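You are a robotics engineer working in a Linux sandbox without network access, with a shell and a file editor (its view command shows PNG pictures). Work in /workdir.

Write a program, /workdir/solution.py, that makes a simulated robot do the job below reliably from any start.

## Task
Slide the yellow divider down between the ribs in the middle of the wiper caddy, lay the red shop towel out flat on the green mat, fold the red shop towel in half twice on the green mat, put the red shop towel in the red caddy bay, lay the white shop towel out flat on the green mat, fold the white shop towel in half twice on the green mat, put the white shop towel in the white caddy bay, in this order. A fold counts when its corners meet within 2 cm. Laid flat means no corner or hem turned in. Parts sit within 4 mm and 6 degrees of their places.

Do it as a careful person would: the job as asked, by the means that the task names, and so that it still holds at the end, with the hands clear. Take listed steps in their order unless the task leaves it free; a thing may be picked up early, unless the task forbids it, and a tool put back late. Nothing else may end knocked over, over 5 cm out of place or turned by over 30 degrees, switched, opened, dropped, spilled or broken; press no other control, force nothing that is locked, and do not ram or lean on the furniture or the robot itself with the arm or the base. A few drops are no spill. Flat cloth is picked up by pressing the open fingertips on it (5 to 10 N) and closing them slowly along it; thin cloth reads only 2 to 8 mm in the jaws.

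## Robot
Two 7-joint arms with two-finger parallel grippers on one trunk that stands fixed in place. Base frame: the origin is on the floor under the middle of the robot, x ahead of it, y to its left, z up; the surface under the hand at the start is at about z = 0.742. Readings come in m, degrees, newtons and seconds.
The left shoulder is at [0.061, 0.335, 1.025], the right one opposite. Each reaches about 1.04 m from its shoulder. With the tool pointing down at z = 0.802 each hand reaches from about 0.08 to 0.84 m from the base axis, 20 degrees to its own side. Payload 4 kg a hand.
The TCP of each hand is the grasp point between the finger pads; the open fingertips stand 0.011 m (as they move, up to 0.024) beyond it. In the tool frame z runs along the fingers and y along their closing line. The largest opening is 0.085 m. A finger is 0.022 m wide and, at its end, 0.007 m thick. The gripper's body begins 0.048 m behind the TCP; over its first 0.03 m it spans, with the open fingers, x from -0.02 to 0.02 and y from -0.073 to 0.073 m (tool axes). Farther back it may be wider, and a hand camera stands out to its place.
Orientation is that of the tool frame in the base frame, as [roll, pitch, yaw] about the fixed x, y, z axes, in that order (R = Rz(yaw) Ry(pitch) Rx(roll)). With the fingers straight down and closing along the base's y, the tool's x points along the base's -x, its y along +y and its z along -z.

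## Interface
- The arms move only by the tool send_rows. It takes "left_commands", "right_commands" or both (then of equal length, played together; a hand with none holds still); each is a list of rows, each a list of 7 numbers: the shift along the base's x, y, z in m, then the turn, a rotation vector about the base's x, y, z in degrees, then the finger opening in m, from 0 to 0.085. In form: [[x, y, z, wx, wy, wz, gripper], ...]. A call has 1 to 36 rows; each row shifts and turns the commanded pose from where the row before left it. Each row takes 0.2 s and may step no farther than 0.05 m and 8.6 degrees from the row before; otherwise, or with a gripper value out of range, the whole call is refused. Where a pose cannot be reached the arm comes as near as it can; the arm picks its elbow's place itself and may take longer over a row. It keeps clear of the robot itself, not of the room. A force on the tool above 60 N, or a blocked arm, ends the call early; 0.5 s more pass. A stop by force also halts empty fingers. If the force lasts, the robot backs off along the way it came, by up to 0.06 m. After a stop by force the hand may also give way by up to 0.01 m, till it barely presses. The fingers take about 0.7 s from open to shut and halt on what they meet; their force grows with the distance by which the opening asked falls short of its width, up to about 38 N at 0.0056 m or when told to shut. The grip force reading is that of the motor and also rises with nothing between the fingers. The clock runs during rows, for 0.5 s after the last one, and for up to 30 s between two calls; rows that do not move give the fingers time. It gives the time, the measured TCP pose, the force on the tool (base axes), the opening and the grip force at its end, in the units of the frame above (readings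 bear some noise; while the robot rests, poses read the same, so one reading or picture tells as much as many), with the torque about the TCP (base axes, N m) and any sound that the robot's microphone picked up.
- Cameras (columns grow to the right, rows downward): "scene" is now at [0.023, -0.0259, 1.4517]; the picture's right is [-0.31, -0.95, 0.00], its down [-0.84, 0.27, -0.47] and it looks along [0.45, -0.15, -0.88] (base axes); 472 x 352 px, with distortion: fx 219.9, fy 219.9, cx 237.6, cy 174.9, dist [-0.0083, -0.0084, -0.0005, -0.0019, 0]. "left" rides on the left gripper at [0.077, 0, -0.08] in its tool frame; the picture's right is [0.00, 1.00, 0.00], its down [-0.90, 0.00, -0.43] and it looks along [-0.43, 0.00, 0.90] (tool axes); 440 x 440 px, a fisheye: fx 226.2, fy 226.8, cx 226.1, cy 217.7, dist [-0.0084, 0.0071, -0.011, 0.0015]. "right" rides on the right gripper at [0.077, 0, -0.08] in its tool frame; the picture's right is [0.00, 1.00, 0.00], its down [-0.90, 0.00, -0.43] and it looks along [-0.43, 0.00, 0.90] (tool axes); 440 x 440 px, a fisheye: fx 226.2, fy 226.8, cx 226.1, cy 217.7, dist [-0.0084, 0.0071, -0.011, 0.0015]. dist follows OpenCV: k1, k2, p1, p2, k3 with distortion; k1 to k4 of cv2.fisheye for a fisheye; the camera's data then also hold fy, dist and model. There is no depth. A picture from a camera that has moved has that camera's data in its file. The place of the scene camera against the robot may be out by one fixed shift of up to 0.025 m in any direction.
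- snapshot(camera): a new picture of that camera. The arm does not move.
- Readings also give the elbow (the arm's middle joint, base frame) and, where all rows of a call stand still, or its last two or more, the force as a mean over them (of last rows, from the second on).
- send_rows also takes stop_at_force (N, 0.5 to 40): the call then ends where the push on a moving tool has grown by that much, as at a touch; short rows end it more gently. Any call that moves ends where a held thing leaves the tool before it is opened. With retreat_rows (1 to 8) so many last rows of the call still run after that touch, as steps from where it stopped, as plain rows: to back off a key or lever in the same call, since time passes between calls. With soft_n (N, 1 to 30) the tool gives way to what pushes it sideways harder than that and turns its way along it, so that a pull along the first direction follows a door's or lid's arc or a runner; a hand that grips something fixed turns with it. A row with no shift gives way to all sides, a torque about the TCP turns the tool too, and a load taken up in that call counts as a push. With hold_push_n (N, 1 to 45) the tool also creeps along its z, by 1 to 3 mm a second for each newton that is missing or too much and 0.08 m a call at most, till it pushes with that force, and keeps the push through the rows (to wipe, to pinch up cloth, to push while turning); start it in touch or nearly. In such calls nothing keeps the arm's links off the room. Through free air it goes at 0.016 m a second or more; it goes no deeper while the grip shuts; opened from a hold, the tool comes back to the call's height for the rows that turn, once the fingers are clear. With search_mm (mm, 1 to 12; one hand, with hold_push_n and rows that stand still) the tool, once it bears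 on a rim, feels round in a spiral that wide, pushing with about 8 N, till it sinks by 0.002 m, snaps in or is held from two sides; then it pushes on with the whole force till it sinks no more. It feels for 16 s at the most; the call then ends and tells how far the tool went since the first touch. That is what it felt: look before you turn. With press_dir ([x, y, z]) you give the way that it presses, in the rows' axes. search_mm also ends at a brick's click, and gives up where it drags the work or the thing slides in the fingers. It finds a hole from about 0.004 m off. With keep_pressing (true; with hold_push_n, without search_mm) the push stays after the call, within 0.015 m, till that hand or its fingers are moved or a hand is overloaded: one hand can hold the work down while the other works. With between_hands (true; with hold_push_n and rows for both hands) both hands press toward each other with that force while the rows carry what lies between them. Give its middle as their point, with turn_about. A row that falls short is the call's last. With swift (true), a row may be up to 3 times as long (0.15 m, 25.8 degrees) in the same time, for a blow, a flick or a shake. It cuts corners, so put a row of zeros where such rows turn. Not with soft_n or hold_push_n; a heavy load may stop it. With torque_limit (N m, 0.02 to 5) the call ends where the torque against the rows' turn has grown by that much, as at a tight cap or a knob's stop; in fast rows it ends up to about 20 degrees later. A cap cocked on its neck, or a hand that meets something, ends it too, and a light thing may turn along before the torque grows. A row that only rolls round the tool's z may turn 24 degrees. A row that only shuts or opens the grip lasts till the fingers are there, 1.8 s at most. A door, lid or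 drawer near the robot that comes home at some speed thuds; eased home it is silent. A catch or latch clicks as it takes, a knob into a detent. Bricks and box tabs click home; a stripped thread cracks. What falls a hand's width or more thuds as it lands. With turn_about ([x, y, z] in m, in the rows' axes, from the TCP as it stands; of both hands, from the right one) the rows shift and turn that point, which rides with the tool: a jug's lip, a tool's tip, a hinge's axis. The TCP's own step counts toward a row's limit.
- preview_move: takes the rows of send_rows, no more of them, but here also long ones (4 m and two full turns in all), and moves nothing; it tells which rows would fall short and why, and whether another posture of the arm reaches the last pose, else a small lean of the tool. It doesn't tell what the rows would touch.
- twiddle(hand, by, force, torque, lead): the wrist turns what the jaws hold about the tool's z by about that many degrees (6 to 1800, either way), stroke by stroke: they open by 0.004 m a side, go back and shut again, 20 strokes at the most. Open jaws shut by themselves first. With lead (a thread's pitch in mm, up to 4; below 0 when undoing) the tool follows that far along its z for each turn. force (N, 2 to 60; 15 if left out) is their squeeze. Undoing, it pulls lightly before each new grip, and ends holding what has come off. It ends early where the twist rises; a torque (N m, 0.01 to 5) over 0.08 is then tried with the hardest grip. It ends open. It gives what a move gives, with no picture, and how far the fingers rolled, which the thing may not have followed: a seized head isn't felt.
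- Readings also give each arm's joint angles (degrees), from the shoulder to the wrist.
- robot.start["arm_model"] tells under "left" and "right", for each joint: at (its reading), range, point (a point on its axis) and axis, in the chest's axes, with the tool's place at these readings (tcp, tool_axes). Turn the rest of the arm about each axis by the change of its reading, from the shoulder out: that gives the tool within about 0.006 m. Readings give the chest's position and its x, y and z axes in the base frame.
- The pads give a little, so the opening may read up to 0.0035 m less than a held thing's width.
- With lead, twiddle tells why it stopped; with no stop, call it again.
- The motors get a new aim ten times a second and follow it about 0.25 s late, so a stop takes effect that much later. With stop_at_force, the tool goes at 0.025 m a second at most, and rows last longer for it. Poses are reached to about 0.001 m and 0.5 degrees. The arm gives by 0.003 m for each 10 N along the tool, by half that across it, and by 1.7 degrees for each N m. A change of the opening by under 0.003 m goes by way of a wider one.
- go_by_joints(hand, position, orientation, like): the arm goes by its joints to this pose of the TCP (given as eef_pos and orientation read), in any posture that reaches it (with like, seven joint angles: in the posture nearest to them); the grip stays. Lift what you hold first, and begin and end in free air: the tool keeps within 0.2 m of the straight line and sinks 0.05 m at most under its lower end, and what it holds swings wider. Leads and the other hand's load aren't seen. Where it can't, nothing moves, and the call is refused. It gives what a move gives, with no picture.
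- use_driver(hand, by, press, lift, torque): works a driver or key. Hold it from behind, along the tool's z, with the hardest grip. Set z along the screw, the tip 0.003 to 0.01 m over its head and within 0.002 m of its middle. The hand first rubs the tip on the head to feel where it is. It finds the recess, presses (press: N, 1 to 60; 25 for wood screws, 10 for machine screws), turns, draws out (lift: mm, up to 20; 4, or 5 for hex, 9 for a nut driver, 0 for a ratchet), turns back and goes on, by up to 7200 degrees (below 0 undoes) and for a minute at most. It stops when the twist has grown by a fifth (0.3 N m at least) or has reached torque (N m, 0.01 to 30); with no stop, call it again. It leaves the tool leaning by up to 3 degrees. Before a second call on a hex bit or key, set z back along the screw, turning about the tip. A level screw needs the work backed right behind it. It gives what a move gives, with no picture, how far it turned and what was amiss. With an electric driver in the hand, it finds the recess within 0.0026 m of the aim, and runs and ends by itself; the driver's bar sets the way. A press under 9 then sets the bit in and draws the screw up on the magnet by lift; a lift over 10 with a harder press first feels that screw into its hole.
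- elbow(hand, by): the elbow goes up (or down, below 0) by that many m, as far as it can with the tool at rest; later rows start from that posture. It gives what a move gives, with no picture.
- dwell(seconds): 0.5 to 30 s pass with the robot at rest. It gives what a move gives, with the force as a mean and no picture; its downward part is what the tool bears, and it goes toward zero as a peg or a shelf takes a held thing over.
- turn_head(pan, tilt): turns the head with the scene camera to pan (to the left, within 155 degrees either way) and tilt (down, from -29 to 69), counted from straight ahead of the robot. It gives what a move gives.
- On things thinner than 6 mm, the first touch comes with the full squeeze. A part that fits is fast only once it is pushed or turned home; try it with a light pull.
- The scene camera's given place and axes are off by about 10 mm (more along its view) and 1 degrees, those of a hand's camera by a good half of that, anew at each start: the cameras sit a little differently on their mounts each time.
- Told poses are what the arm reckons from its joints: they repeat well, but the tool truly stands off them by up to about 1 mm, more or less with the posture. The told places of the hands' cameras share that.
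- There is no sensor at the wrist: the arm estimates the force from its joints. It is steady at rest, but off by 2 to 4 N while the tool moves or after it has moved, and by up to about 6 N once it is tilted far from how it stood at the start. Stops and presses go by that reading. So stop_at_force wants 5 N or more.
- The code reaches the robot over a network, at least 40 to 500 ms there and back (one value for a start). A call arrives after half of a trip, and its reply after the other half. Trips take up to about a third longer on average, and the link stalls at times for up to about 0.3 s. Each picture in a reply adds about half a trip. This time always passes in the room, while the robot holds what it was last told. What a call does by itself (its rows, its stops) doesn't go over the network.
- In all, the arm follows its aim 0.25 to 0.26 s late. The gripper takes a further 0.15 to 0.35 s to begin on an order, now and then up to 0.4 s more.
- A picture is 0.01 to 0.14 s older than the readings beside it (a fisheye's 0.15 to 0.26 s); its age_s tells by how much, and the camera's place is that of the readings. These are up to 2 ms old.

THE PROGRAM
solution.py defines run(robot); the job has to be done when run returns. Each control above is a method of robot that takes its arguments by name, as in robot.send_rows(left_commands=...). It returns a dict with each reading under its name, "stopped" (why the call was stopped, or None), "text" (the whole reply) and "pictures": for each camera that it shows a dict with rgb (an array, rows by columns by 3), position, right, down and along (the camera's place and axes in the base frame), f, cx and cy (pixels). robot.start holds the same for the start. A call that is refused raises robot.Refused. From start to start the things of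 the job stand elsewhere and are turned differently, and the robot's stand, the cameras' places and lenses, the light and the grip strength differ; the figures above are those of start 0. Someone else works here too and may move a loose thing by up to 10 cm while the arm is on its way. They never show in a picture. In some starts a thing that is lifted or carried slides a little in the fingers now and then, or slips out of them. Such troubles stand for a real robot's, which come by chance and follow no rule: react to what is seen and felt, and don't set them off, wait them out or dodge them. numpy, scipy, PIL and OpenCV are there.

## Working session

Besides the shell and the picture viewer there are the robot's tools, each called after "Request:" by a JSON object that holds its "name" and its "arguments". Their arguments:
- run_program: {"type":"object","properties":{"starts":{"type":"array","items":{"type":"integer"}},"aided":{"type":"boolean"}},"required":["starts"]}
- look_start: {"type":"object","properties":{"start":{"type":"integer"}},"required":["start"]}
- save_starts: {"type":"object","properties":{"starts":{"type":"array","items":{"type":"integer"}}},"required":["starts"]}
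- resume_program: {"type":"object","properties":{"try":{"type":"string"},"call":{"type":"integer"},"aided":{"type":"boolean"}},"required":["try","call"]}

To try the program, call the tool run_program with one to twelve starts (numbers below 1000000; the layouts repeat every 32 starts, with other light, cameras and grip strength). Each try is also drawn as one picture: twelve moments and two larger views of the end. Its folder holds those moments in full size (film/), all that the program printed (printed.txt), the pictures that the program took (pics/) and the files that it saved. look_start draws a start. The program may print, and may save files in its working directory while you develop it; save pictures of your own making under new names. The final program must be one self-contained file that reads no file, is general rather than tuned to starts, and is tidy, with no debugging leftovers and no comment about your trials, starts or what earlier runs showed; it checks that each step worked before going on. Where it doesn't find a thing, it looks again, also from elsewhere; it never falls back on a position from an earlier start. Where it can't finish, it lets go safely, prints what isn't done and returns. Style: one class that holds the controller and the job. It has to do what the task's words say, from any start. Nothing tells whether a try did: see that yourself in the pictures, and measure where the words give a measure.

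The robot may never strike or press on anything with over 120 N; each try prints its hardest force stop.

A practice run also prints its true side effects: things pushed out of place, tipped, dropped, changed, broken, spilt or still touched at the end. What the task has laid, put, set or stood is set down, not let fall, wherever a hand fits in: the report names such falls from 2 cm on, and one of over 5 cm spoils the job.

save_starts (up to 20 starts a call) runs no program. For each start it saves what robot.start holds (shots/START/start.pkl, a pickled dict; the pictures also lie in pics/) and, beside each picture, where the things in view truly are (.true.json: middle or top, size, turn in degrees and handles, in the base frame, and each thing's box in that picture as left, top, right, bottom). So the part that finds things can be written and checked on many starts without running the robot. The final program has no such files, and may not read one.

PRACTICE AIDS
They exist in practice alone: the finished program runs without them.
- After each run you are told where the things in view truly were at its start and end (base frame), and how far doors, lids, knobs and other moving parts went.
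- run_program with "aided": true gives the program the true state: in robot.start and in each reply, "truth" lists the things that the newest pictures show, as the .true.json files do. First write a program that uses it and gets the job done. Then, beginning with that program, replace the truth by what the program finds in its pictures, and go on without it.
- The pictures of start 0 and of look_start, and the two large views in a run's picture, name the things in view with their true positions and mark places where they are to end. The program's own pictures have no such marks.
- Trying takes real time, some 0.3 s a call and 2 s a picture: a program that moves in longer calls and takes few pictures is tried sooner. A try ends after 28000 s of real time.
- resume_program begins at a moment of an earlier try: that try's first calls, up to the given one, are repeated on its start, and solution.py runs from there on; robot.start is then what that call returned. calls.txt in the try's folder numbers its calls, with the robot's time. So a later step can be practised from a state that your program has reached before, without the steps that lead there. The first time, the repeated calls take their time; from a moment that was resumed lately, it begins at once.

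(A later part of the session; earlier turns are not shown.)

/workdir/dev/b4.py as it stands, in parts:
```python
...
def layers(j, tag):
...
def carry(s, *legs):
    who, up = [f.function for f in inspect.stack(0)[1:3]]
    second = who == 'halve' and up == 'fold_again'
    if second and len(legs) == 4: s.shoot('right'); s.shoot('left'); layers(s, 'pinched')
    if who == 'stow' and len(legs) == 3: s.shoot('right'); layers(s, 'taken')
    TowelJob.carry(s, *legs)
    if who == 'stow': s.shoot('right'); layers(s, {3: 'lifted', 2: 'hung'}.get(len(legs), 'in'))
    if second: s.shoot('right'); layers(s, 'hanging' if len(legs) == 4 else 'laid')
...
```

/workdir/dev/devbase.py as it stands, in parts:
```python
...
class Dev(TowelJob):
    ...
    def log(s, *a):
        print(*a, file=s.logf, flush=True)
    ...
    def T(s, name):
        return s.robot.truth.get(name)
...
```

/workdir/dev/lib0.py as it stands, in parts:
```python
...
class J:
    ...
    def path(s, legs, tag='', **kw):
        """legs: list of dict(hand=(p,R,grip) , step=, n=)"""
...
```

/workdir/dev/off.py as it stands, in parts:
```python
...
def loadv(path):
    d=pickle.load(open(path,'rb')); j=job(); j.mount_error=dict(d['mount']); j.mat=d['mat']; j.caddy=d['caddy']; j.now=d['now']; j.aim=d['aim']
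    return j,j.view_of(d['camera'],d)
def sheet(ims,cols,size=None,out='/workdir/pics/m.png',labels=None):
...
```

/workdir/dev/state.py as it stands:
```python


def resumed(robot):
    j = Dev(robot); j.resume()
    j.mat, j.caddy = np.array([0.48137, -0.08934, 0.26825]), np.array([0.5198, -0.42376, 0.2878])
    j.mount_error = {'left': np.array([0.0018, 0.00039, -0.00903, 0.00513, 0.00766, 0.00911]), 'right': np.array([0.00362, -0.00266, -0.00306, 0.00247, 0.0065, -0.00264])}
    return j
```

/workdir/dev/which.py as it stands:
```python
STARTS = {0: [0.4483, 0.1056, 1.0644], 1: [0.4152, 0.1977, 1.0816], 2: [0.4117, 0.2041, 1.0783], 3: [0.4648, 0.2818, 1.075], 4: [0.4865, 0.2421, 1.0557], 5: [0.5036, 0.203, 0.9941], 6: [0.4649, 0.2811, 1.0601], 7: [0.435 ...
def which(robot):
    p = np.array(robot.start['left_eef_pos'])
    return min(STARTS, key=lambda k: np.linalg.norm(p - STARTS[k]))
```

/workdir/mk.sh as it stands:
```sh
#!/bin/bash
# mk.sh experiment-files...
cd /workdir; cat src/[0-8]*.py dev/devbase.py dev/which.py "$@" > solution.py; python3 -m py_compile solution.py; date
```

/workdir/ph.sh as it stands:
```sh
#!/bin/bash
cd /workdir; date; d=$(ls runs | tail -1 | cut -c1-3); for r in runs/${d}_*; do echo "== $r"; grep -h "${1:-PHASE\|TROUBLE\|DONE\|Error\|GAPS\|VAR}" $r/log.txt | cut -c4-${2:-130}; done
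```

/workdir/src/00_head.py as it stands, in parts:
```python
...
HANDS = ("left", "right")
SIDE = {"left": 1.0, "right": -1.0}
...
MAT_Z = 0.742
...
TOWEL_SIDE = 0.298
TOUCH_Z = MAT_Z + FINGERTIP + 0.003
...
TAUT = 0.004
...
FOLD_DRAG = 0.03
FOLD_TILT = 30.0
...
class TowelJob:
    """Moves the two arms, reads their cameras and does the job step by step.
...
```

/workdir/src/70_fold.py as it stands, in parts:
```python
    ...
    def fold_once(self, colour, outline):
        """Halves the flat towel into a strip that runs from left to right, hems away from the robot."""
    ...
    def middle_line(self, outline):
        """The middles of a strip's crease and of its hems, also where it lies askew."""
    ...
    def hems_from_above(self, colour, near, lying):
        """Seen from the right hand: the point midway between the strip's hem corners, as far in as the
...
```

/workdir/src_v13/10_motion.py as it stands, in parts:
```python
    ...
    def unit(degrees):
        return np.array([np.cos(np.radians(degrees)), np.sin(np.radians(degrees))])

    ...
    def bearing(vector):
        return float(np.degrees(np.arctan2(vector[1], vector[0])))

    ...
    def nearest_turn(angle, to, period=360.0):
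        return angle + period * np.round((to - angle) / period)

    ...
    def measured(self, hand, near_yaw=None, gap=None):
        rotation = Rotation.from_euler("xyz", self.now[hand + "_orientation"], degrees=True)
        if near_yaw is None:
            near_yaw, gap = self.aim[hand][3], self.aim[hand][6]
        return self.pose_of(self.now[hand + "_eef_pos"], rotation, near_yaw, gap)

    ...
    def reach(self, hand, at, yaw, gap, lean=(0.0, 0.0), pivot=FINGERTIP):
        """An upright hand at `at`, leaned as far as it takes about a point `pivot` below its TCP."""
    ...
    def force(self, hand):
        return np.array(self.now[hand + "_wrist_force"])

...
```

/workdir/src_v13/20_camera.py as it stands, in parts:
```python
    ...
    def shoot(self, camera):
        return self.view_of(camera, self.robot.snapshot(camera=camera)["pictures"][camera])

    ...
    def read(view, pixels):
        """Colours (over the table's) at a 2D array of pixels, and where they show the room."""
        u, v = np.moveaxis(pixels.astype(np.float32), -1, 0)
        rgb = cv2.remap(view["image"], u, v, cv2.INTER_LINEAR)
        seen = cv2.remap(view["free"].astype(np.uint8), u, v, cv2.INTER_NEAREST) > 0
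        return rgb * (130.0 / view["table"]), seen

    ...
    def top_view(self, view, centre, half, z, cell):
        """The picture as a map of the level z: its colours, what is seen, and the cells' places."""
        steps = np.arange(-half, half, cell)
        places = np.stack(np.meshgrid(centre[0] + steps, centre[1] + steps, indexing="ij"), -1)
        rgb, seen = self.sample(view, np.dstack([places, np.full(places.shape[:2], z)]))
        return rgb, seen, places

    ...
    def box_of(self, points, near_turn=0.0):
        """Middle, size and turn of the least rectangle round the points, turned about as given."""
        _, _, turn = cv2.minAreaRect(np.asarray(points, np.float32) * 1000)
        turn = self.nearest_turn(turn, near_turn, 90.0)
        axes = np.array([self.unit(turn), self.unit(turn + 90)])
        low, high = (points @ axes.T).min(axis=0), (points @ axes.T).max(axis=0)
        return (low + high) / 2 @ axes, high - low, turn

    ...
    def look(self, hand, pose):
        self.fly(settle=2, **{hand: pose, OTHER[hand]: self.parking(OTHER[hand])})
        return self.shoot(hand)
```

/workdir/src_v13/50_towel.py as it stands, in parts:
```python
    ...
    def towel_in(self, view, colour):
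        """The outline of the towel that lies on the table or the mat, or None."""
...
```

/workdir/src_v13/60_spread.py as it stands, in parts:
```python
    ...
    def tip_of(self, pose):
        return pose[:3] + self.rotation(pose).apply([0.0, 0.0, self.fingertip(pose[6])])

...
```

```bash
cd /workdir && ./ph.sh 'PHASE F\|PHASE pinched\|PHASE stowed\|TROUBLE\|Error\|VAR' 135
```

```text
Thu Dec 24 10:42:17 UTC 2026
== runs/087_start0
VAR {'HEM_GAP': 0.05, 'STOW_ASIDE': 0.012}
PHASE F1 max 11 x [  2   0  -2   0] y [-147 -150 143 153] z [  1   1   3   1] at [616 -111] top 0.758 0.51 gap 85.1 85.1
TROUBLE in fold_again the red towel's hems were not where they should be
 raise RuntimeError(f"the {colour} towel's hems were not where they should be")
timeError: the red towel's hems were not where they should be
== runs/087_start1
VAR {'HEM_GAP': 0.085, 'STOW_ASIDE': 0.012}
PHASE F1 max 18 x [-11   6   2   3] y [-153 -147 150 149] z [  1   3   4   1] at [611 -66] top 0.759 0.52 gap 84.8 84.8
PHASE pinched max 255 x [-13  19   2  -7] y [-134 -88 102 121] z [  1   4   3   1] at [600 -70] top 0.785 0.43 gap 1.7 2.0
PHASE F2 max 158 x [-82  56  66 -40] y [ 24 -27 -27  31] z [  1   1   6   1] at [544  50] top 0.766 0.38 gap 85.1 84.8
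== runs/087_start14
VAR {'HEM_GAP': 0.085, 'STOW_ASIDE': 0.028}
TROUBLE in hang_and_lay a pinch caught nothing
TROUBLE in hang_and_lay a pinch caught nothing
 if s.robot.t > LIMIT and name in ('hang_and_lay', 'drag', 'shake_out', 'insert_divider'): raise TimeoutError
eoutError
== runs/087_start15
VAR {'HEM_GAP': 0.05, 'STOW_ASIDE': 0.012}
PHASE F1 max 11 x [ -1  -2   1   1] y [-142 -153 144 151] z [  1   1   6   1] at [609 -116] top 0.76 0.5 gap 85.3 85.3
PHASE pinched max 275 x [ 12  14  -6 -20] y [-124 -132 114 141] z [  1   1   5   1] at [584 -107] top 0.765 0.45 gap 1.5 7.6
PHASE pinched max 250 x [ 10  13  -1 -23] y [-108 -112  86 134] z [  1   1   3   1] at [595 -108] top 0.783 0.43 gap 1.5 2.4
PHASE F2 max 52 x [-10  -2  20  -8] y [ -0   2 -22  22] z [  2   1   3   1] at [596  22] top 0.772 0.28 gap 85.3 85.3
PHASE stowed max 53 x [-27   5  15   6] y [  6   1 -26  18] z [  3   3   7   3] at [750 -432] top 0.777 0.27 gap 85.3 85.3
== runs/087_start18
VAR {'HEM_GAP': 0.085, 'STOW_ASIDE': 0.012}
PHASE F1 max 4 x [  2  -1  -1   0] y [-149 -151 149 152] z [  1   1   4   1] at [615 -163] top 0.758 0.51 gap 84.8 84.8
PHASE pinched max 215 x [ 13   7 -12  -8] y [-102 -106 102 108] z [  1   1   4   1] at [606 -152] top 0.78 0.39 gap 2.0 9.5
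PHASE pinched max 111 x [  6   6 -14   2] y [-54 -56  54  56] z [  3   3   4   1] at [620 -150] top 0.807 0.33 gap 2.0 3.2
PHASE F2 max 31 x [ -5  10 -10   4] y [  0 -14   8   6] z [  1   1   4   1] at [605 -14] top 0.769 0.26 gap 84.8 85.1
PHASE stowed max 131 x [-30  53  12 -35] y [ 32 -46 -28  43] z [ 44   4  29  41] at [698 -428] top 0.79 0.29 gap 84.8 85.1
== runs/087_start2
VAR {'HEM_GAP': 0.05, 'STOW_ASIDE': 0.028}
PHASE F1 max 11 x [  2  -4   2   1] y [-148 -148 143 154] z [  1   8   4   1] at [611 -34] top 0.759 0.5 gap 85.1 85.1
PHASE pinched max 245 x [ 11  -2  -6  -2] y [-118 -118 110 127] z [  1   3   4   1] at [604 -29] top 0.772 0.41 gap 1.6 2.9
PHASE F2 max 36 x [-14 -16  14  14] y [ -3  -7  -3  13] z [  2   1   3   1] at [596  19] top 0.767 0.29 gap 85.1 85.1
PHASE stowed max 25 x [ -8 -10   8   8] y [  6   2 -10   3] z [  4   3  15  17] at [806 -320] top 0.789 0.27 gap 85.1 85.1
== runs/087_start21
VAR {'HEM_GAP': 0.05, 'STOW_ASIDE': 0.028}
PHASE F1 max 11 x [  2   2  -1  -3] y [-146 -154 144 154] z [  1   1   6   1] at [616 -64] top 0.758 0.52 gap 84.8 84.8
PHASE pinched max 262 x [ 20  19 -20 -18] y [-120 -129 118 130] z [  1   1   8   1] at [591 -47] top 0.769 0.44 gap 2.0 9.6
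PHASE pinched max 210 x [ 15  16 -17 -14] y [-97 -102  93 106] z [  1   1   7   1] at [606 -43] top 0.776 0.4 gap 2.0 4.0
PHASE F2 max 23 x [ -3   3   1  -2] y [ -5  -8  -2  14] z [  2   1   9   1] at [599  21] top 0.777 0.25 gap 84.8 85.2
PHASE stowed max 161 x [-69  66  33 -31] y [ 37 -50 -55  69] z [  1  16  10   1] at [750 -324] top 0.793 0.31 gap 84.8 84.8
== runs/087_start23
VAR {'HEM_GAP': 0.085, 'STOW_ASIDE': 0.028}
PHASE F1 max 13 x [  1   2   0  -4] y [-145 -154 144 156] z [  1   2   5   1] at [617 -166] top 0.756 0.52 gap 84.8 84.8
PHASE pinched max 190 x [ -3  -1   0   3] y [-84 -94  82  96] z [  1   2   4   1] at [623 -170] top 0.778 0.39 gap 1.5 6.4
PHASE pinched max 95 x [ -1   1  -3   2] y [-46 -45  41  49] z [  1  11   9   2] at [626 -166] top 0.798 0.31 gap 1.5 2.8
PHASE F2 max 50 x [-13   6   9  -2] y [ -7 -24   7  25] z [  0   1  19   1] at [610 -22] top 0.775 0.26 gap 85.3 85.3
PHASE stowed max 136 x [-50  52  34 -36] y [ 29 -42 -50  62] z [ 25   3  14   1] at [646 -431] top 0.795 0.32 gap 85.3 85.3
== runs/087_start3
VAR {'HEM_GAP': 0.085, 'STOW_ASIDE': 0.028}
PHASE F1 max 11 x [  5  -6   1   1] y [-148 -150 146 152] z [  1   2   4   1] at [612 -28] top 0.758 0.51 gap 85.3 85.3
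PHASE pinched max 192 x [  8 -13   2   4] y [-99 -79  85  93] z [  1   3   4   1] at [607 -29] top 0.775 0.38 gap 1.6 3.6
PHASE F2 max 72 x [-45   4  14  27] y [  7 -22   8   6] z [  1   1   4   1] at [585  26] top 0.778 0.25 gap 84.8 84.8
== runs/087_start6
VAR {'HEM_GAP': 0.05, 'STOW_ASIDE': 0.012}
PHASE F1 max 13 x [  5  -4  -1   1] y [-144 -154 143 155] z [  1   1   2   1] at [614   1] top 0.757 0.51 gap 85.0 85.0
PHASE pinched max 271 x [ 16   6 -11 -10] y [-125 -133 119 138] z [  1   1   2   1] at [594   7] top 0.766 0.45 gap 1.6 9.4
PHASE pinched max 213 x [ 12   7 -13  -7] y [-99 -103  91 110] z [  1   2   2   1] at [612  10] top 0.781 0.4 gap 1.6 3.1
PHASE F2 max 43 x [-15 -13  14  15] y [ -3 -15  -1  18] z [  1   1   3   1] at [588  11] top 0.783 0.27 gap 85.0 85.0
PHASE stowed max 31 x [ -5   2   1   2] y [  6 -18  -2  13] z [  3   3   7   3] at [802 -268] top 0.774 0.26 gap 85.0 84.6
== runs/087_start7
VAR {'HEM_GAP': 0.085, 'STOW_ASIDE': 0.012}
PHASE F1 max 10 x [  6  -1  -1  -3] y [-146 -151 144 154] z [  1   1   3   1] at [611 -56] top 0.759 0.51 gap 85.1 85.1
PHASE pinched max 208 x [ 12   0  -8  -5] y [-96 -102  91 106] z [  1   1   2   1] at [601 -44] top 0.775 0.39 gap 1.5 3.4
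PHASE F2 max 33 x [ -8 -14  11  10] y [ -5  -8  -2  14] z [  1   1   2   1] at [589  24] top 0.778 0.26 gap 85.1 85.1
PHASE stowed max 33 x [  5   5  -6  -4] y [-13 -12   5  19] z [  5   4   5   3] at [774 -364] top 0.779 0.26 gap 85.1 85.1
== runs/087_start9
VAR {'HEM_GAP': 0.05, 'STOW_ASIDE': 0.028}
PHASE F1 max 10 x [  3   0  -2  -1] y [-148 -149 143 153] z [  1   1   3   1] at [616 -30] top 0.757 0.52 gap 85.2 85.2
TROUBLE in fold_again the red towel's hems were not where they should be
 raise RuntimeError(f"the {colour} towel's hems were not where they should be")
timeError: the red towel's hems were not where they should be
```

```bash
cd /workdir && ./ph.sh 'PHASE hems\|PHASE hanging' 135; cat > dev/hm.py <<'E'
import sys; sys.path.insert(0,'/workdir/dev')
from off import *
ims=[];lab=[]
for d in sorted(glob.glob('runs/%s_*'%sys.argv[1])):
    fs=sorted(glob.glob(d+'/v*hems_from_above.pkl'))
    if not fs: continue
    j,v=loadv(fs[0])
    a=np.array(v['truth']['red shop towel']['own_corners']); m=a.mean(axis=0)[:2]
    half=0.18; cell=0.001
    rgb,seen,pl=j.top_view(v,m,half,MAT_Z+0.002,cell)
    im=np.ascontiguousarray(np.clip(rgb[::-1,::-1]*1.3,0,255).astype(np.uint8)); size=im.shape[0]
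    def px(p): return (int(round(size-1-(p[1]-m[1]+half)/cell)),int(round(size-1-(p[0]-m[0]+half)/cell)))
    for p in a: cv2.circle(im,px(p),2,(0,0,255),-1)
    ims.append(im[130:360]); lab.append(d[9:])
sheet(ims,4,labels=lab)
E
python3 dev/hm.py 087
```

```text
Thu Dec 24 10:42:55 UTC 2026
== runs/087_start0
== runs/087_start1
PHASE hems[590 -63] 280 max 283 x [  0  16  -9  -8] y [-142 -138 141 138] z [  1   2   4   1] at [585 -64] top 0.777 0.45 gap 1.7 84
PHASE hanging max 129 x [-56  35  53 -32] y [-55  -1   8  47] z [  1  27  31  -1] at [558 125] top 0.921 0.15 gap 1.7 2.0
== runs/087_start14
== runs/087_start15
PHASE hems[ 587 -113] 289 max 294 x [ 13   7 -11  -8] y [-136 -148 140 146] z [  1   1   6   1] at [572 -110] top 0.762 0.47 gap 1.5
PHASE hems[ 586 -103] 270 max 275 x [ 12  14  -6 -20] y [-124 -132 115 141] z [  1   1   5   1] at [584 -107] top 0.768 0.45 gap 1.5
PHASE hanging max 50 x [ -6  -2  14  -7] y [ -6 -11   9   8] z [ 24  26  56  11] at [592 128] top 0.919 0.09 gap 1.5 2.4
== runs/087_start18
PHASE hems[ 587 -157] 292 max 298 x [ 19  12 -17 -14] y [-146 -148 144 150] z [  1   1   4   1] at [577 -156] top 0.769 0.46 gap 2.0
PHASE hems[ 590 -158] 218 max 221 x [ 14   8 -12  -8] y [-105 -110 104 110] z [  1   2   4   1] at [606 -153] top 0.781 0.4 gap 2.0 
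PHASE hanging max 40 x [ -5   7  -9   6] y [ -8 -14  18   4] z [ 24  47  32  31] at [612  92] top 0.917 0.11 gap 2.0 3.2
== runs/087_start2
PHASE hems[588 -32] 288 max 292 x [ 12  -3  -6  -3] y [-143 -141 134 149] z [  1   8   4   1] at [585 -31] top 0.767 0.46 gap 1.6 50
PHASE hanging max 58 x [ -2 -15   7  10] y [  1 -34  20  13] z [ 28  35  32  13] at [598 131] top 0.919 0.12 gap 1.6 2.9
== runs/087_start21
PHASE hems[583 -59] 280 max 286 x [ 14  10 -12 -13] y [-134 -142 132 143] z [  1   1   8   1] at [583 -58] top 0.768 0.46 gap 2.0 50
PHASE hems[585 -50] 259 max 262 x [ 20  18 -20 -18] y [-120 -129 119 130] z [  1   1   8   1] at [590 -48] top 0.769 0.44 gap 2.0 50
PHASE hanging max 30 x [  4   6  -3  -8] y [ -7 -12  13   5] z [ 32  35  34  14] at [598 139] top 0.916 0.09 gap 2.0 4.0
== runs/087_start23
PHASE hems[ 592 -171] 280 max 283 x [  2   0   1  -3] y [-132 -142 132 142] z [  1   2   5   1] at [597 -168] top 0.775 0.47 gap 1.5
PHASE hems[ 604 -174] 192 max 192 x [ -3  -1   1   3] y [-85 -95  83  97] z [  1   2   5   1] at [623 -171] top 0.78 0.4 gap 1.5 85.
PHASE hanging max 68 x [ -1   4   5  -7] y [-29 -29  37  20] z [ 33  37  50  14] at [609  97] top 0.917 0.17 gap 1.5 2.8
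== runs/087_start3
PHASE hems[572 -31] 271 max 276 x [ 14   3 -11  -5] y [-136 -137 133 139] z [  1   2   4   1] at [587 -27] top 0.768 0.46 gap 1.6 85
PHASE hanging max 62 x [-34   2  10  22] y [  0 -32  26   6] z [  7  44  23  23] at [584 122] top 0.914 0.12 gap 1.6 3.6
== runs/087_start6
PHASE hems[589   8] 290 max 302 x [ 19   4 -14  -9] y [-141 -149 138 153] z [  1   1   2   1] at [578   5] top 0.766 0.48 gap 1.6 50
PHASE hems[588   4] 268 max 271 x [ 16   6 -11 -10] y [-125 -133 119 138] z [  1   1   2   1] at [594   7] top 0.767 0.45 gap 1.6 50
PHASE hanging max 32 x [ -3 -12   7   7] y [  3  -4   3  -1] z [ 39  44  41  19] at [590 122] top 0.919 0.1 gap 1.6 3.1
== runs/087_start7
PHASE hems[578 -48] 285 max 293 x [ 21  10 -16 -16] y [-140 -144 136 148] z [  1   1   3   1] at [577 -48] top 0.761 0.48 gap 1.5 85
PHASE hanging max 45 x [ -2 -13   9   7] y [ -5 -20  12  12] z [ 28  34  28  10] at [586 132] top 0.911 0.11 gap 1.5 3.4
== runs/087_start9
```

View /workdir/pics/m.png

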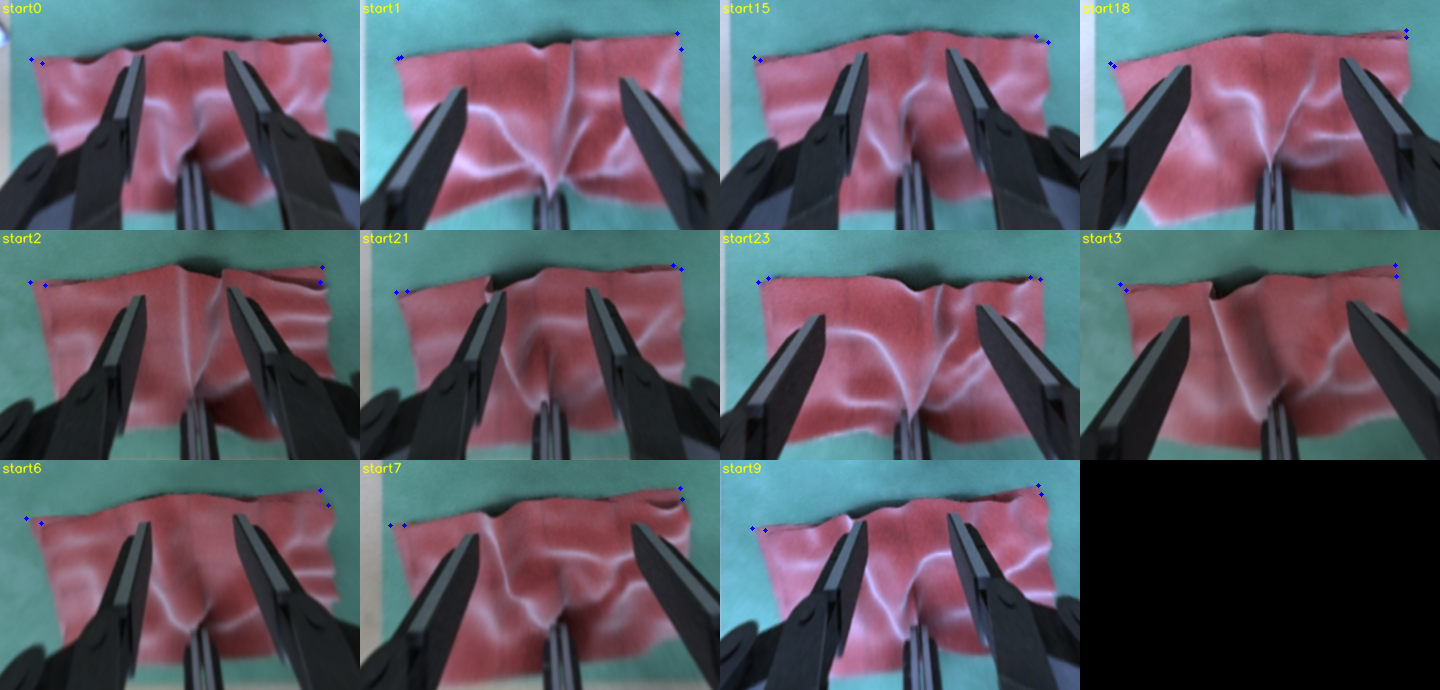

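```bash
cd /workdir && for b in $(ls runs | cut -c1-3 | sort -u | awk '$1>=40'); do n=$(ls -d runs/${b}_* | wc -l); r=$(grep -h "PHASE F2" runs/${b}_*/log.txt 2>/dev/null | sed -E 's/.*max ([0-9]+).*/\1/' | cut -c1-60 | tr '\n' ' '); s=$(grep -h "PHASE stowed" runs/${b}_*/log.txt 2>/dev/null | sed -E 's/.*max ([0-9]+).*/\1/' | cut -c1-60| tr '\n' ' '); [ -n "$r$s" ] && echo "$b n=$n F2: $r | stow: $s" | cut -c1-260; done; ls -d src_v*; for v in src_v*; do echo "== $v"; grep -A3 "def fold_again" $v/70_fold.py | cut -c1-200; done
```

```text
040 n=1 F2:    PHASE F2 red d [  2.  10.  95.  97. 105. 107.] rel [-37    | stow: 
041 n=1 F2:    PHASE F2 red d [ 3.  3.  5. 18. 20. 20.] rel [-3  4  1] [  | stow: 
043 n=1 F2:    PHASE F2 red d [  6.  18.  22. 223. 229. 232.] rel [-6 60  | stow: 
044 n=1 F2:    PHASE F2 red d [ 7. 10. 14. 17. 21. 27.] rel [ 2 -4  1] [  | stow: 
045 n=1 F2:    PHASE F2 red d [11. 19. 19. 27. 30. 44.] rel [-1  5  1] [  | stow: 
046 n=1 F2:    PHASE F2 red d [ 6.  6.  8. 14. 18. 22.] rel [2 0 1] [ 0   | stow: 
047 n=12 F2: 30 181 135 100 32 134 31 28 177 19 30 191 231 153 251 237 189  | stow: 42 50 38 28 46 34 
050 n=1 F2: 13  | stow: 24 
051 n=1 F2: 42  | stow: 66 
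052 n=1 F2:    PHASE F2 red d [37. 37. 40. 55. 55. 76.] rel [ 12 -37   1  | stow: 
053 n=1 F2: 50  | stow: 
054 n=1 F2: 55  | stow: 
055 n=1 F2: 37  | stow: 
056 n=1 F2: 25  | stow: 
058 n=1 F2: 17  | stow: 
059 n=1 F2: 17 16  | stow: 
060 n=1 F2: 17  | stow: 
061 n=1 F2: 17 14  | stow: 91 
062 n=1 F2: 14  | stow: 107 
063 n=1 F2: 14  | stow: 18 
064 n=1 F2: 17  | stow: 88 
065 n=1 F2: 17  | stow: 29 
067 n=1 F2: 14  | stow: 193 
068 n=1 F2: 47  | stow: 
069 n=1 F2: 16  | stow: 
070 n=12 F2: 61 11 120 35 57 35 102 69 155 52 166 19 41  | stow: 18 24 21 31 
071 n=1 F2: 29  | stow: 
072 n=12 F2: 29 142 100 110 150 100 103 45 148 96 86  | stow: 20 172 
073 n=1 F2: 242  | stow: 
074 n=1 F2: 145  | stow: 
075 n=1 F2: 52  | stow: 
077 n=1 F2: 112  | stow: 
080 n=1 F2: 60  | stow: 
081 n=1 F2: 177  | stow: 
082 n=1 F2: 11  | stow: 
083 n=12 F2: 187 192 18 152 20 175 236 210 88 37 125 70  | stow: 191 205 162 168 183 148 301 206 136 115 31 167 
084 n=1 F2: 182  | stow: 
085 n=1 F2: 36  | stow: 158 
086 n=12 F2: 68 57 28 66 263 117 16 163 175 162 74 239  | stow: 45 21 13 
087 n=12 F2: 158 52 31 36 23 50 72 43 33  | stow: 53 131 25 161 136 31 33 
src_v1
src_v10
src_v11
src_v12
src_v13
src_v2
src_v3
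src_v4
src_v5
src_v6
src_v7
src_v8
src_v9
== src_v1
== src_v10
    def fold_again(self, colour, outline):
        """Halves the strip into a square whose new crease faces the caddy. A pinch leaves a flat
        lower layer behind, so the left hand first lifts the fold, which rucks both layers up."""
        far_left, near_left, near_right, far_right = self.corners_of(outline)
== src_v11
    def fold_again(self, colour, outline):
        """Halves the strip into a square by laying its right end on its left one."""
        still, _, near, corner = self.corners_of(outline)
        way = self.bearing(still - corner)
== src_v12
    def fold_again(self, colour, outline):
        """Halves the strip into a square whose new crease faces the caddy. A flat lower layer would
        slip under the pinch at the hems, so the other hand first raises a ridge that runs up to it."""
        far_left, near_left, near_right, far_right = self.corners_of(outline)
== src_v13
    def fold_again(self, colour, outline):
        """Halves the strip into a square whose new crease faces the caddy. A flat lower layer would
        slip under the pinch at the hems, so a pull at the old crease first makes both layers buckle there."""
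        crease = self.on_mat(np.clip(0.537 - self.mat[0], -0.08, 0.08), np.clip(-0.11 - self.mat[1], -0.13, 0.045))
== src_v2
    def fold_again(self, colour, outline):
        far_left, near_left, near_right, far_right = self.corners_of(outline)
        self.fold_along(colour, outline, {"left": (near_left + far_left) / 2, "right": (near_right + far_right) / 2},
                        {hand: self.mat[2] + (270 if OUTER else 90) * SIDE[hand] for hand in HANDS}, -6.0 if OUTER else 30.0,
== src_v3
    def fold_again(self, colour, outline):
        """Halves the strip, and lays it square with the first fold toward the caddy."""
        corners = self.corners_of(outline)
        sides = self.sides_of(corners)
== src_v4
    def fold_again(self, colour, outline):
        """Halves the strip, and lays it askew with the new fold toward the caddy."""
        corners = self.corners_of(outline)
        sides = self.sides_of(corners)
== src_v5
    def fold_again(self, colour, outline):
        """Takes the strip by its right end and turns that over onto the left end."""
        still, _, near, corner = self.corners_of(outline)
        way = self.bearing(still - corner)
== src_v6
    def fold_again(self, colour, outline):
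        """Takes the strip by its right end and turns that over onto the left end."""
        still, _, near, corner = self.corners_of(outline)
        way = self.bearing(still - corner)
== src_v7
    def fold_again(self, colour, outline):
        """Halves the strip into a square whose new crease faces the caddy."""
        far_left, near_left, near_right, far_right = self.corners_of(outline)
        crease = self.on_mat(np.clip(0.537 - self.mat[0], -0.08, 0.08), np.clip(-0.11 - self.mat[1], -0.13, 0.045))
== src_v8
    def fold_again(self, colour, outline):
        """Halves the strip into a square whose new crease faces the caddy."""
        far_left, _, _, far_right = self.corners_of(outline)
        crease = self.on_mat(np.clip(0.537 - self.mat[0], -0.08, 0.08), np.clip(-0.11 - self.mat[1], -0.13, 0.045))
== src_v9
    def fold_again(self, colour, outline):
        """Halves the strip into a square whose new crease faces the caddy."""
        far_left, near_left, near_right, far_right = self.corners_of(outline)
        crease = self.on_mat(np.clip(0.537 - self.mat[0], -0.08, 0.08), np.clip(-0.11 - self.mat[1], -0.13, 0.045))
```

```bash
cd /workdir && cat > dev/shear.py <<'E'
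import glob,re,sys,numpy as np
np.set_printoptions(suppress=True,linewidth=200)
rows=[]
for d in sorted(glob.glob('runs/0[78]*')):
    try: L=open(d+'/log.txt').read().split('\n')
    except: continue
    last=None
    for l in L:
        m=re.match(r'\s+TRUTH seen (\w+) (\[\[.*\]\]) open',l)
        if m: last=(m.group(1),1000*np.array(eval(m.group(2))))
        if 'PHASE flat' in l and last: flat=last
        if 'PHASE F1' in l and last:
            c,a=flat; b=last[1]; m=a.mean(axis=0); o=list(np.argsort(np.arctan2(a[:,1]-m[1],a[:,0]-m[0]))); a=a[o]; b=b[o]
            sh=np.linalg.norm(a[0]-a[2])-np.linalg.norm(a[1]-a[3])
            off=(b[1,1]+b[2,1]-b[0,1]-b[3,1])/2
            rot=np.degrees(np.arctan2(*(-(a[2]+a[3]-a[0]-a[1]))[:2]*[1,-1]))
            print(d[5:].ljust(12),c.ljust(5),''.join(map(str,o)),'NR-FL minus FR-NL diag %5.1f'%sh,'rot %5.1f'%rot,'| F-N y %5.1f'%off,' x right %4.0f left %4.0f'%(b[1,0]-b[0,0],b[2,0]-b[3,0]), 'N mid y-crease', )
E
python3 dev/shear.py | grep -v "^07[0-2]" | cut -c1-112
```

```text
073_start1   red   1230 NR-FL minus FR-NL diag  -1.6 rot   4.5 | F-N y  -8.5  x right   21 left   15 N mid y-cre
074_start1   red   1230 NR-FL minus FR-NL diag  -1.6 rot   4.5 | F-N y  -5.5  x right   -3 left   -4 N mid y-cre
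075_start1   red   1230 NR-FL minus FR-NL diag  -1.6 rot   4.5 | F-N y  -7.0  x right   -4 left   -3 N mid y-cre
076_start1   red   1230 NR-FL minus FR-NL diag  -1.6 rot   4.5 | F-N y  -6.5  x right   -4 left   -4 N mid y-cre
077_start1   red   1230 NR-FL minus FR-NL diag  -1.6 rot   4.5 | F-N y  -5.0  x right   -3 left   -3 N mid y-cre
079_start1   red   1230 NR-FL minus FR-NL diag  -1.6 rot   4.5 | F-N y  -7.0  x right   -5 left   -2 N mid y-cre
080_start1   red   1230 NR-FL minus FR-NL diag  -1.6 rot   4.5 | F-N y  -7.0  x right   -4 left   -3 N mid y-cre
081_start1   red   1230 NR-FL minus FR-NL diag  -1.6 rot   4.5 | F-N y  -6.5  x right   -4 left   -2 N mid y-cre
082_start1   red   1230 NR-FL minus FR-NL diag  -1.6 rot   4.5 | F-N y -10.0  x right   -2 left    5 N mid y-cre
083_start0   red   1230 NR-FL minus FR-NL diag  -4.2 rot   4.9 | F-N y -12.5  x right   -3 left    8 N mid y-cre
083_start0   white 0123 NR-FL minus FR-NL diag  -5.2 rot   3.7 | F-N y   1.0  x right    5 left    1 N mid y-cre
083_start1   red   1230 NR-FL minus FR-NL diag  11.2 rot   3.4 | F-N y  -4.5  x right  -94 left -110 N mid y-cre
083_start1   white 0123 NR-FL minus FR-NL diag  -7.8 rot   0.4 | F-N y   2.0  x right   -4 left    3 N mid y-cre
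083_start14  red   1230 NR-FL minus FR-NL diag  -7.4 rot   3.5 | F-N y  -2.5  x right   33 left   14 N mid y-cre
083_start15  red   1230 NR-FL minus FR-NL diag  -4.4 rot   3.8 | F-N y  -3.0  x right   -6 left   -7 N mid y-cre
083_start15  white 0123 NR-FL minus FR-NL diag  -3.4 rot   2.0 | F-N y  -0.5  x right   -2 left    1 N mid y-cre
083_start18  red   1230 NR-FL minus FR-NL diag   9.4 rot   0.6 | F-N y -10.5  x right   -5 left   20 N mid y-cre
083_start2   red   1230 NR-FL minus FR-NL diag -11.0 rot  -2.3 | F-N y -19.5  x right    2 left   24 N mid y-cre
083_start21  red   1230 NR-FL minus FR-NL diag -12.6 rot   4.0 | F-N y -15.0  x right   -3 left   13 N mid y-cre
083_start23  red   1230 NR-FL minus FR-NL diag  -7.1 rot  -0.5 | F-N y -15.0  x right   -9 left   16 N mid y-cre
083_start3   red   1230 NR-FL minus FR-NL diag   7.3 rot   1.4 | F-N y -21.0  x right    1 left   25 N mid y-cre
083_start6   red   1230 NR-FL minus FR-NL diag -14.6 rot   4.6 | F-N y  -9.5  x right   -6 left   -8 N mid y-cre
083_start9   red   1230 NR-FL minus FR-NL diag  10.0 rot   1.5 | F-N y -25.5  x right   15 left   36 N mid y-cre
083_start9   white 0123 NR-FL minus FR-NL diag  10.7 rot  -0.1 | F-N y   7.0  x right   -6 left    2 N mid y-cre
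084_start1   white 0123 NR-FL minus FR-NL diag  10.7 rot  -0.1 | F-N y -299.0  x right  -21 left   -5 N mid y-cr
085_start1   white 0123 NR-FL minus FR-NL diag  10.7 rot  -0.1 | F-N y -299.0  x right  -25 left    0 N mid y-cr
086_start0   red   1230 NR-FL minus FR-NL diag  -3.5 rot   4.4 | F-N y -19.5  x right  -31 left   -4 N mid y-cre
086_start1   red   1230 NR-FL minus FR-NL diag  11.6 rot   1.1 | F-N y  -3.5  x right    1 left   -2 N mid y-cre
086_start14  red   1230 NR-FL minus FR-NL diag  -1.0 rot   3.4 | F-N y  -2.5  x right   -7 left   -2 N mid y-cre
086_start15  red   1230 NR-FL minus FR-NL diag  -6.4 rot   3.9 | F-N y  -7.5  x right   -2 left    2 N mid y-cre
086_start18  red   1230 NR-FL minus FR-NL diag  -8.3 rot   2.8 | F-N y  -4.0  x right   -7 left    0 N mid y-cre
086_start2   red   1230 NR-FL minus FR-NL diag  -9.0 rot   3.1 | F-N y -23.5  x right  -31 left    0 N mid y-cre
086_start21  red   1230 NR-FL minus FR-NL diag  -6.2 rot   2.9 | F-N y  -8.5  x right   -8 left    3 N mid y-cre
086_start23  red   1230 NR-FL minus FR-NL diag  -3.9 rot   3.3 | F-N y  -4.5  x right   -4 left   -3 N mid y-cre
086_start3   red   1230 NR-FL minus FR-NL diag  12.2 rot   0.6 | F-N y   1.0  x right   -1 left   -6 N mid y-cre
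086_start6   red   1230 NR-FL minus FR-NL diag -12.6 rot   1.6 | F-N y -11.0  x right   -6 left   -5 N mid y-cre
086_start7   red   1230 NR-FL minus FR-NL diag   9.6 rot   3.1 | F-N y  -3.0  x right   -4 left   -2 N mid y-cre
086_start9   red   1230 NR-FL minus FR-NL diag   8.5 rot   2.4 | F-N y  -0.5  x right    1 left   -4 N mid y-cre
087_start0   red   1230 NR-FL minus FR-NL diag  -9.3 rot   4.3 | F-N y  -6.5  x right   -1 left   -3 N mid y-cre
087_start1   red   1230 NR-FL minus FR-NL diag   2.8 rot  -0.1 | F-N y   3.5  x right   17 left   -1 N mid y-cre
087_start15  red   1230 NR-FL minus FR-NL diag  -4.9 rot   0.3 | F-N y  -9.0  x right   -1 left    0 N mid y-cre
087_start18  red   1230 NR-FL minus FR-NL diag   7.3 rot   1.2 | F-N y  -2.5  x right   -3 left   -1 N mid y-cre
087_start2   red   1230 NR-FL minus FR-NL diag  -4.9 rot   2.9 | F-N y  -5.5  x right   -6 left    1 N mid y-cre
087_start21  red   1230 NR-FL minus FR-NL diag -13.5 rot  -0.0 | F-N y  -9.0  x right    0 left    2 N mid y-cre
087_start23  red   1230 NR-FL minus FR-NL diag -13.5 rot   3.8 | F-N y -10.5  x right    1 left    4 N mid y-cre
087_start3   red   1230 NR-FL minus FR-NL diag  -0.2 rot   3.3 | F-N y  -3.0  x right  -11 left    0 N mid y-cre
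087_start6   red   1230 NR-FL minus FR-NL diag -12.5 rot   5.1 | F-N y -11.0  x right   -9 left   -2 N mid y-cre
087_start7   red   1230 NR-FL minus FR-NL diag  -8.2 rot   3.6 | F-N y  -7.5  x right   -7 left    2 N mid y-cre
087_start9   red   1230 NR-FL minus FR-NL diag  -7.1 rot   3.3 | F-N y  -5.5  x right   -3 left   -1 N mid y-cre
```

```bash
cd /workdir && cat > dev/skew.py <<'E'
import sys; sys.path.insert(0,'/workdir/dev')
from off import *
import re
for d in sorted(glob.glob('runs/083*')+glob.glob('runs/087*')):
    L=open(d+'/log.txt').read().split('\n'); n=None
    for l in L:
        m=re.match(r'\[(\d+)\] shoot (\w+) look',l)
        if m: n=m
        m=re.match(r'\s+TRUTH seen (\w+) (\[\[.*\]\]) open',l)
        if m: last=(m.group(1),np.array(eval(m.group(2))))
        if 'PHASE flat' in l: flat=last
        if 'PHASE F1' in l:
            c,a=flat; b=last[1]; m=a.mean(axis=0); o=list(np.argsort(np.arctan2(a[:,1]-m[1],a[:,0]-m[0]))); a=a[o]; b=b[o]
            j,v=loadv(glob.glob(d+'/v%04d_*look.pkl'%int(n.group(1)))[0]); ol=j.towel_in(v,c)
            try: e=j.middle_line(ol)
            except Exception: continue
            _,size,turn=j.box_of(ol,180.)
            sh=1000*(np.linalg.norm(a[0]-a[2])-np.linalg.norm(a[1]-a[3]))
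            hem=(b[2]+b[3]-b[0]-b[1])[:2]
            print(d[5:].ljust(12),c.ljust(5),''.join(map(str,o)),'diag %5.1f'%sh,'midline %.1f'%j.nearest_turn(j.bearing(e[0]-e[1]),180),'box %.1f'%turn,'hem %.1f'%(j.bearing(hem)+90),'N %.0f F %.0f'%(1000*((b[0,1]+b[3,1])/2-e[0][1]),1000*((b[1,1]+b[2,1])/2-e[0][1])),(1000*size).round())
E
python3 dev/skew.py
```

```text
083_start0   red   1230 diag  -4.2 midline 181.7 box 178.8 hem 180.5 N 12 F -1 [159. 315.]
083_start0   white 0123 diag  -5.2 midline 178.3 box 181.0 hem 180.6 N -5 F -4 [154. 307.]
083_start1   red   1230 diag  11.2 midline 182.6 box 179.8 hem 178.6 N 11 F 6 [200. 310.]
083_start1   white 0123 diag  -7.8 midline 176.3 box 181.9 hem 180.5 N -9 F -7 [155. 312.]
083_start14  red   1230 diag  -7.4 midline 184.0 box 179.9 hem 179.1 N 10 F 8 [158. 317.]
083_start15  red   1230 diag  -4.4 midline 184.7 box 179.2 hem 180.3 N 11 F 8 [153. 313.]
083_start15  white 0123 diag  -3.4 midline 177.5 box 180.8 hem 180.7 N -8 F -8 [154. 311.]
083_start18  red   1230 diag   9.4 midline 183.5 box 181.1 hem 182.4 N 15 F 5 [156. 313.]
083_start2   red   1230 diag -11.0 midline 180.4 box 180.8 hem 183.8 N 17 F -3 [160. 317.]
083_start21  red   1230 diag -12.6 midline 183.9 box 181.6 hem 182.9 N 18 F 3 [159. 314.]
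083_start23  red   1230 diag  -7.1 midline 183.4 box 179.0 hem 182.0 N 18 F 3 [150. 320.]
083_start3   red   1230 diag   7.3 midline 180.3 box 180.2 hem 181.7 N 18 F -3 [160. 322.]
083_start6   red   1230 diag -14.6 midline 184.8 box 181.6 hem 181.3 N 15 F 6 [151. 314.]
083_start9   red   1230 diag  10.0 midline 175.2 box 178.6 hem 178.6 N 10 F -15 [163. 323.]
083_start9   white 0123 diag  10.7 midline 175.8 box 179.6 hem 179.6 N -13 F -6 [153. 312.]
087_start0   red   1230 diag  -9.3 midline 183.0 box 180.0 hem 180.4 N 11 F 4 [156. 309.]
087_start1   red   1230 diag   2.8 midline 183.7 box 180.5 hem 179.0 N 8 F 11 [155. 311.]
087_start15  red   1230 diag  -4.9 midline 182.5 box 179.2 hem 179.5 N 9 F -0 [152. 313.]
087_start18  red   1230 diag   7.3 midline 182.9 box 179.0 hem 180.2 N 9 F 6 [153. 309.]
087_start2   red   1230 diag  -4.9 midline 184.6 box 180.7 hem 179.5 N 14 F 9 [154. 315.]
087_start21  red   1230 diag -13.5 midline 181.7 box 180.3 hem 180.8 N 9 F -0 [156. 307.]
087_start23  red   1230 diag -13.5 midline 183.1 box 179.7 hem 180.7 N 13 F 3 [157. 314.]
087_start3   red   1230 diag  -0.2 midline 184.1 box 180.1 hem 179.7 N 13 F 10 [154. 308.]
087_start6   red   1230 diag -12.5 midline 184.4 box 180.3 hem 180.1 N 17 F 6 [156. 313.]
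087_start7   red   1230 diag  -8.2 midline 184.1 box 179.6 hem 180.9 N 13 F 6 [152. 312.]
087_start9   red   1230 diag  -7.1 midline 184.2 box 180.3 hem 180.6 N 14 F 8 [155. 310.]
```

```bash
cd /workdir && for b in $(ls runs | cut -c1-3 | sort -u | awk '$1>=25'); do echo "$b $(ls runs/${b}_*/ | grep -o '_\(left\|right\)_.*pkl' | sed 's/_left_//;s/_right_//;s/.pkl//' | sort -u | tr '\n' ' ' | cut -c1-200)"; done | grep -i "hang\|hung\|state\|phase" | head -30
```

```text
030 _phase look still_there 
032 _phase look still_there 
033 look state 
034 look state still_there 
035 run state 
036 run state 
037 run state 
038 look run state still_there 
039 run state 
040 run state still_there 
041 look run state still_there 
043 look run state still_there 
044 look run state still_there 
045 look run state still_there 
046 look state 
047 _phase_in _phase_laid _phase_lined _phase_pinched _phase_taken _phase_top look look_F2 look_jogged look_stowed still_there 
048 look run state_up 
049 run state_g0 state_g15 state_g30 state_g45 state_g60 state_up state_wiped 
050 _phase_half _phase_hung _phase_in _phase_laid _phase_lifted _phase_pinched _phase_taken _phase_top look_F2 look_smoothed look_stowed run still_there 
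051 _phase_half _phase_hung _phase_in _phase_laid _phase_lifted _phase_pinched _phase_taken _phase_top look_F2 look_stowed run still_there 
052 look run state_hung state_laid state_landed state_pinched state_stroked still_there 
053 _phase_laid _phase_pinched _phase_qfree _phase_sliding _phase_top fold2 look_F2 run still_there 
054 _phase_laid _phase_opened _phase_pinched _phase_sliding _phase_top fold2 look_F2 run still_there 
055 _phase_laid _phase_opened _phase_pinched _phase_sliding _phase_top fold2 look_F2 run still_there 
056 _phase_laid _phase_opened _phase_pinched _phase_sliding _phase_swept corner_near fold2 look_F2 run still_there 
058 _phase_laid _phase_opened _phase_pinched _phase_sliding _phase_swept corner_near fold2 look_F2 run still_there 
059 _phase_crimped _phase_eased _phase_up look_F2 run still_there 
060 _phase_taken run 
061 _phase_half _phase_hung _phase_in _phase_lifted _phase_taken look look_F2 run 
062 _phase_half _phase_hung _phase_in _phase_lifted _phase_taken look run still_there 
```

```bash
cd /workdir && cat > dev/e88.py <<'E'

def halve(self, lying, crease, along, hold, deeper=0.0):
    start = np.mean([self.tip_of(self.aim[hand])[:2] for hand in HANDS], axis=0)
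    half = np.linalg.norm(self.tip_of(self.aim["left"]) - self.tip_of(self.aim["right"])) / 2 + TAUT
    pleat = hold["gap"] / 2
    drop = TOWEL_SIDE / 2 - pleat
    def poses(middle, line, height, tilt=0.0, gap=0.0, slack=0.0):
        return {hand: self.reach(hand, [*(middle + SIDE[hand] * (half - slack) * self.unit(line)), TOUCH_Z + height], line + turn, gap, tilt * self.unit(line + 90))
                for hand, turn in zip(HANDS, hold["turns"])}
    def trailing(behind, *rest, **k):
        return poses(crease - (behind + pleat) * self.unit(along + 90), along, *rest, **k)
    def st(tag):
        self.shoot('right'); a = 1000 * np.array(self.T('red shop towel')['own_corners'])[self.order]
        m = 500 * (self.tip_of(self.measured('left')) + self.tip_of(self.measured('right')))
        self.log('   ST', tag.ljust(10), 't', self.robot.t, 'N %.1f F %.1f' % ((a[0, 1] + a[3, 1]) / 2 - m[1], (a[1, 1] + a[2, 1]) / 2 - m[1]), 'x', (a[:, 0] - m[0]).round(), 'y', (a[:, 1] - m[1]).round(), 'z', (a[:, 2] - 742).round(), 'F', self.force('left'))
    go = lambda *legs: TowelJob.carry(self, *legs)
    st('pinched')
    go({**poses(start, lying, 0.04), "step": 0.012}, {**poses(start, lying, drop + 0.015), "step": 0.02}); st('lifted')
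    top = {**trailing(FOLD_DRAG + drop + 0.08, drop + 0.028), "step": 0.025}
    go(top, {"rows": 3}); st('hang')
    go({**top, "rows": 10}); st('hang+2')
    go({**trailing(FOLD_DRAG + drop + 0.01, drop - 0.008), "step": 0.015}); st('touch')
    go({**trailing(FOLD_DRAG + drop / 2, drop / 2 + 0.003, FOLD_TILT / 2), "step": 0.015}); st('half')
    go({**trailing(FOLD_DRAG + 0.015, 0.025, FOLD_TILT), "step": 0.015}); st('low')
    go({**trailing(0.015, 0.012, FOLD_TILT), "step": 0.012}, {**trailing(0.0, 0.006, FOLD_TILT), "step": 0.01}); st('laid')
    go({**trailing(0.1, drop + 0.028), "step": 0.025}, {"rows": 3}); st('hang2')
    go({**trailing(0.1, drop + 0.028, slack=0.008), "rows": 3}); st('slack')
    go({**trailing(0.15, drop + 0.028, slack=0.008), "rows": 3}, {**trailing(0.11, drop - 0.012, slack=0.008), "step": 0.015}); st('touch')
    go({**trailing(0.05, drop / 2, FOLD_TILT / 2, slack=0.006), "step": 0.015}); st('half')
    go({**trailing(0.012, 0.025, FOLD_TILT, slack=0.004), "step": 0.015}, {**trailing(0.0, 0.006, FOLD_TILT, slack=0.004), "step": 0.01}); st('laid')
    raise SystemError
Dev.halve = halve
def run(robot):
    j = resumed(robot); j.colour = colour = 'red'
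    try:
        o = j.towel_in(j.shoot('right'), colour); layers(j, 'flat')
        j.fold_once(colour, o)
    except SystemError: pass
    except Exception:
        j.log(traceback.format_exc())
E
./mk.sh dev/state.py dev/b4.py dev/e88.py && python3 dev/mock.py runs/070_start1/v0078* | tail -30 | cut -c1-220
```

```text
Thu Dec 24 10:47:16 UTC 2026
1
mock time 33
```

Request:
{"name": "resume_program", "arguments": {"try": "070_start1", "call": 78, "aided": true}}

```text
start 1: the program ran to its end; ended at 228 s after 31 calls; force stops 0; side effects: shop wiper is still touched; picture: runs/088_start1/film.png
truly, at the start (base frame, m): yellow divider middle [0.764, -0.128, 0.774], turned -91.0 degrees; red shop towel middle [0.404, 0.232, 0.754], its own corners [[0.333, 0.3, 0.747], [0.352, 0.215, 0.766], [0.497, 0.167, 0.741], [0.465, 0.313, 0.741]], 27% lying open; green mat top [0.483, -0.09, 0.742], turned -90.0 degrees; red caddy bay top [0.62, -0.425, 0.744], turned -90.0 degrees; white shop towel middle [0.653, 0.291, 0.751], its own corners [[0.562, 0.201, 0.741], [0.713, 0.191, 0.741], [0.751, 0.347, 0.741], [0.627, 0.369, 0.76]], 33% lying open; white caddy bay top [0.42, -0.425, 0.744], turned -90.0 degrees; wiper caddy middle [0.52, -0.425, 0.762], turned -90.0 degrees; divider rest middle [0.764, -0.128, 0.751], turned -91.0 degrees
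truly, at the end (base frame, m): yellow divider middle [0.52, -0.424, 0.774], turned -90.0 degrees; red shop towel middle [0.543, -0.066, 0.745], its own corners [[0.611, 0.091, 0.743], [0.605, -0.21, 0.743], [0.618, -0.215, 0.743], [0.614, 0.082, 0.746]], 52% lying open; green mat top [0.483, -0.09, 0.742], turned -90.0 degrees; white shop towel middle [0.653, 0.291, 0.751], its own corners [[0.562, 0.201, 0.741], [0.713, 0.191, 0.741], [0.751, 0.347, 0.741], [0.627, 0.37, 0.76]], 33% lying open; wiper caddy middle [0.52, -0.425, 0.762], turned -90.0 degrees; divider rest middle [0.764, -0.128, 0.751], turned -91.0 degrees
```

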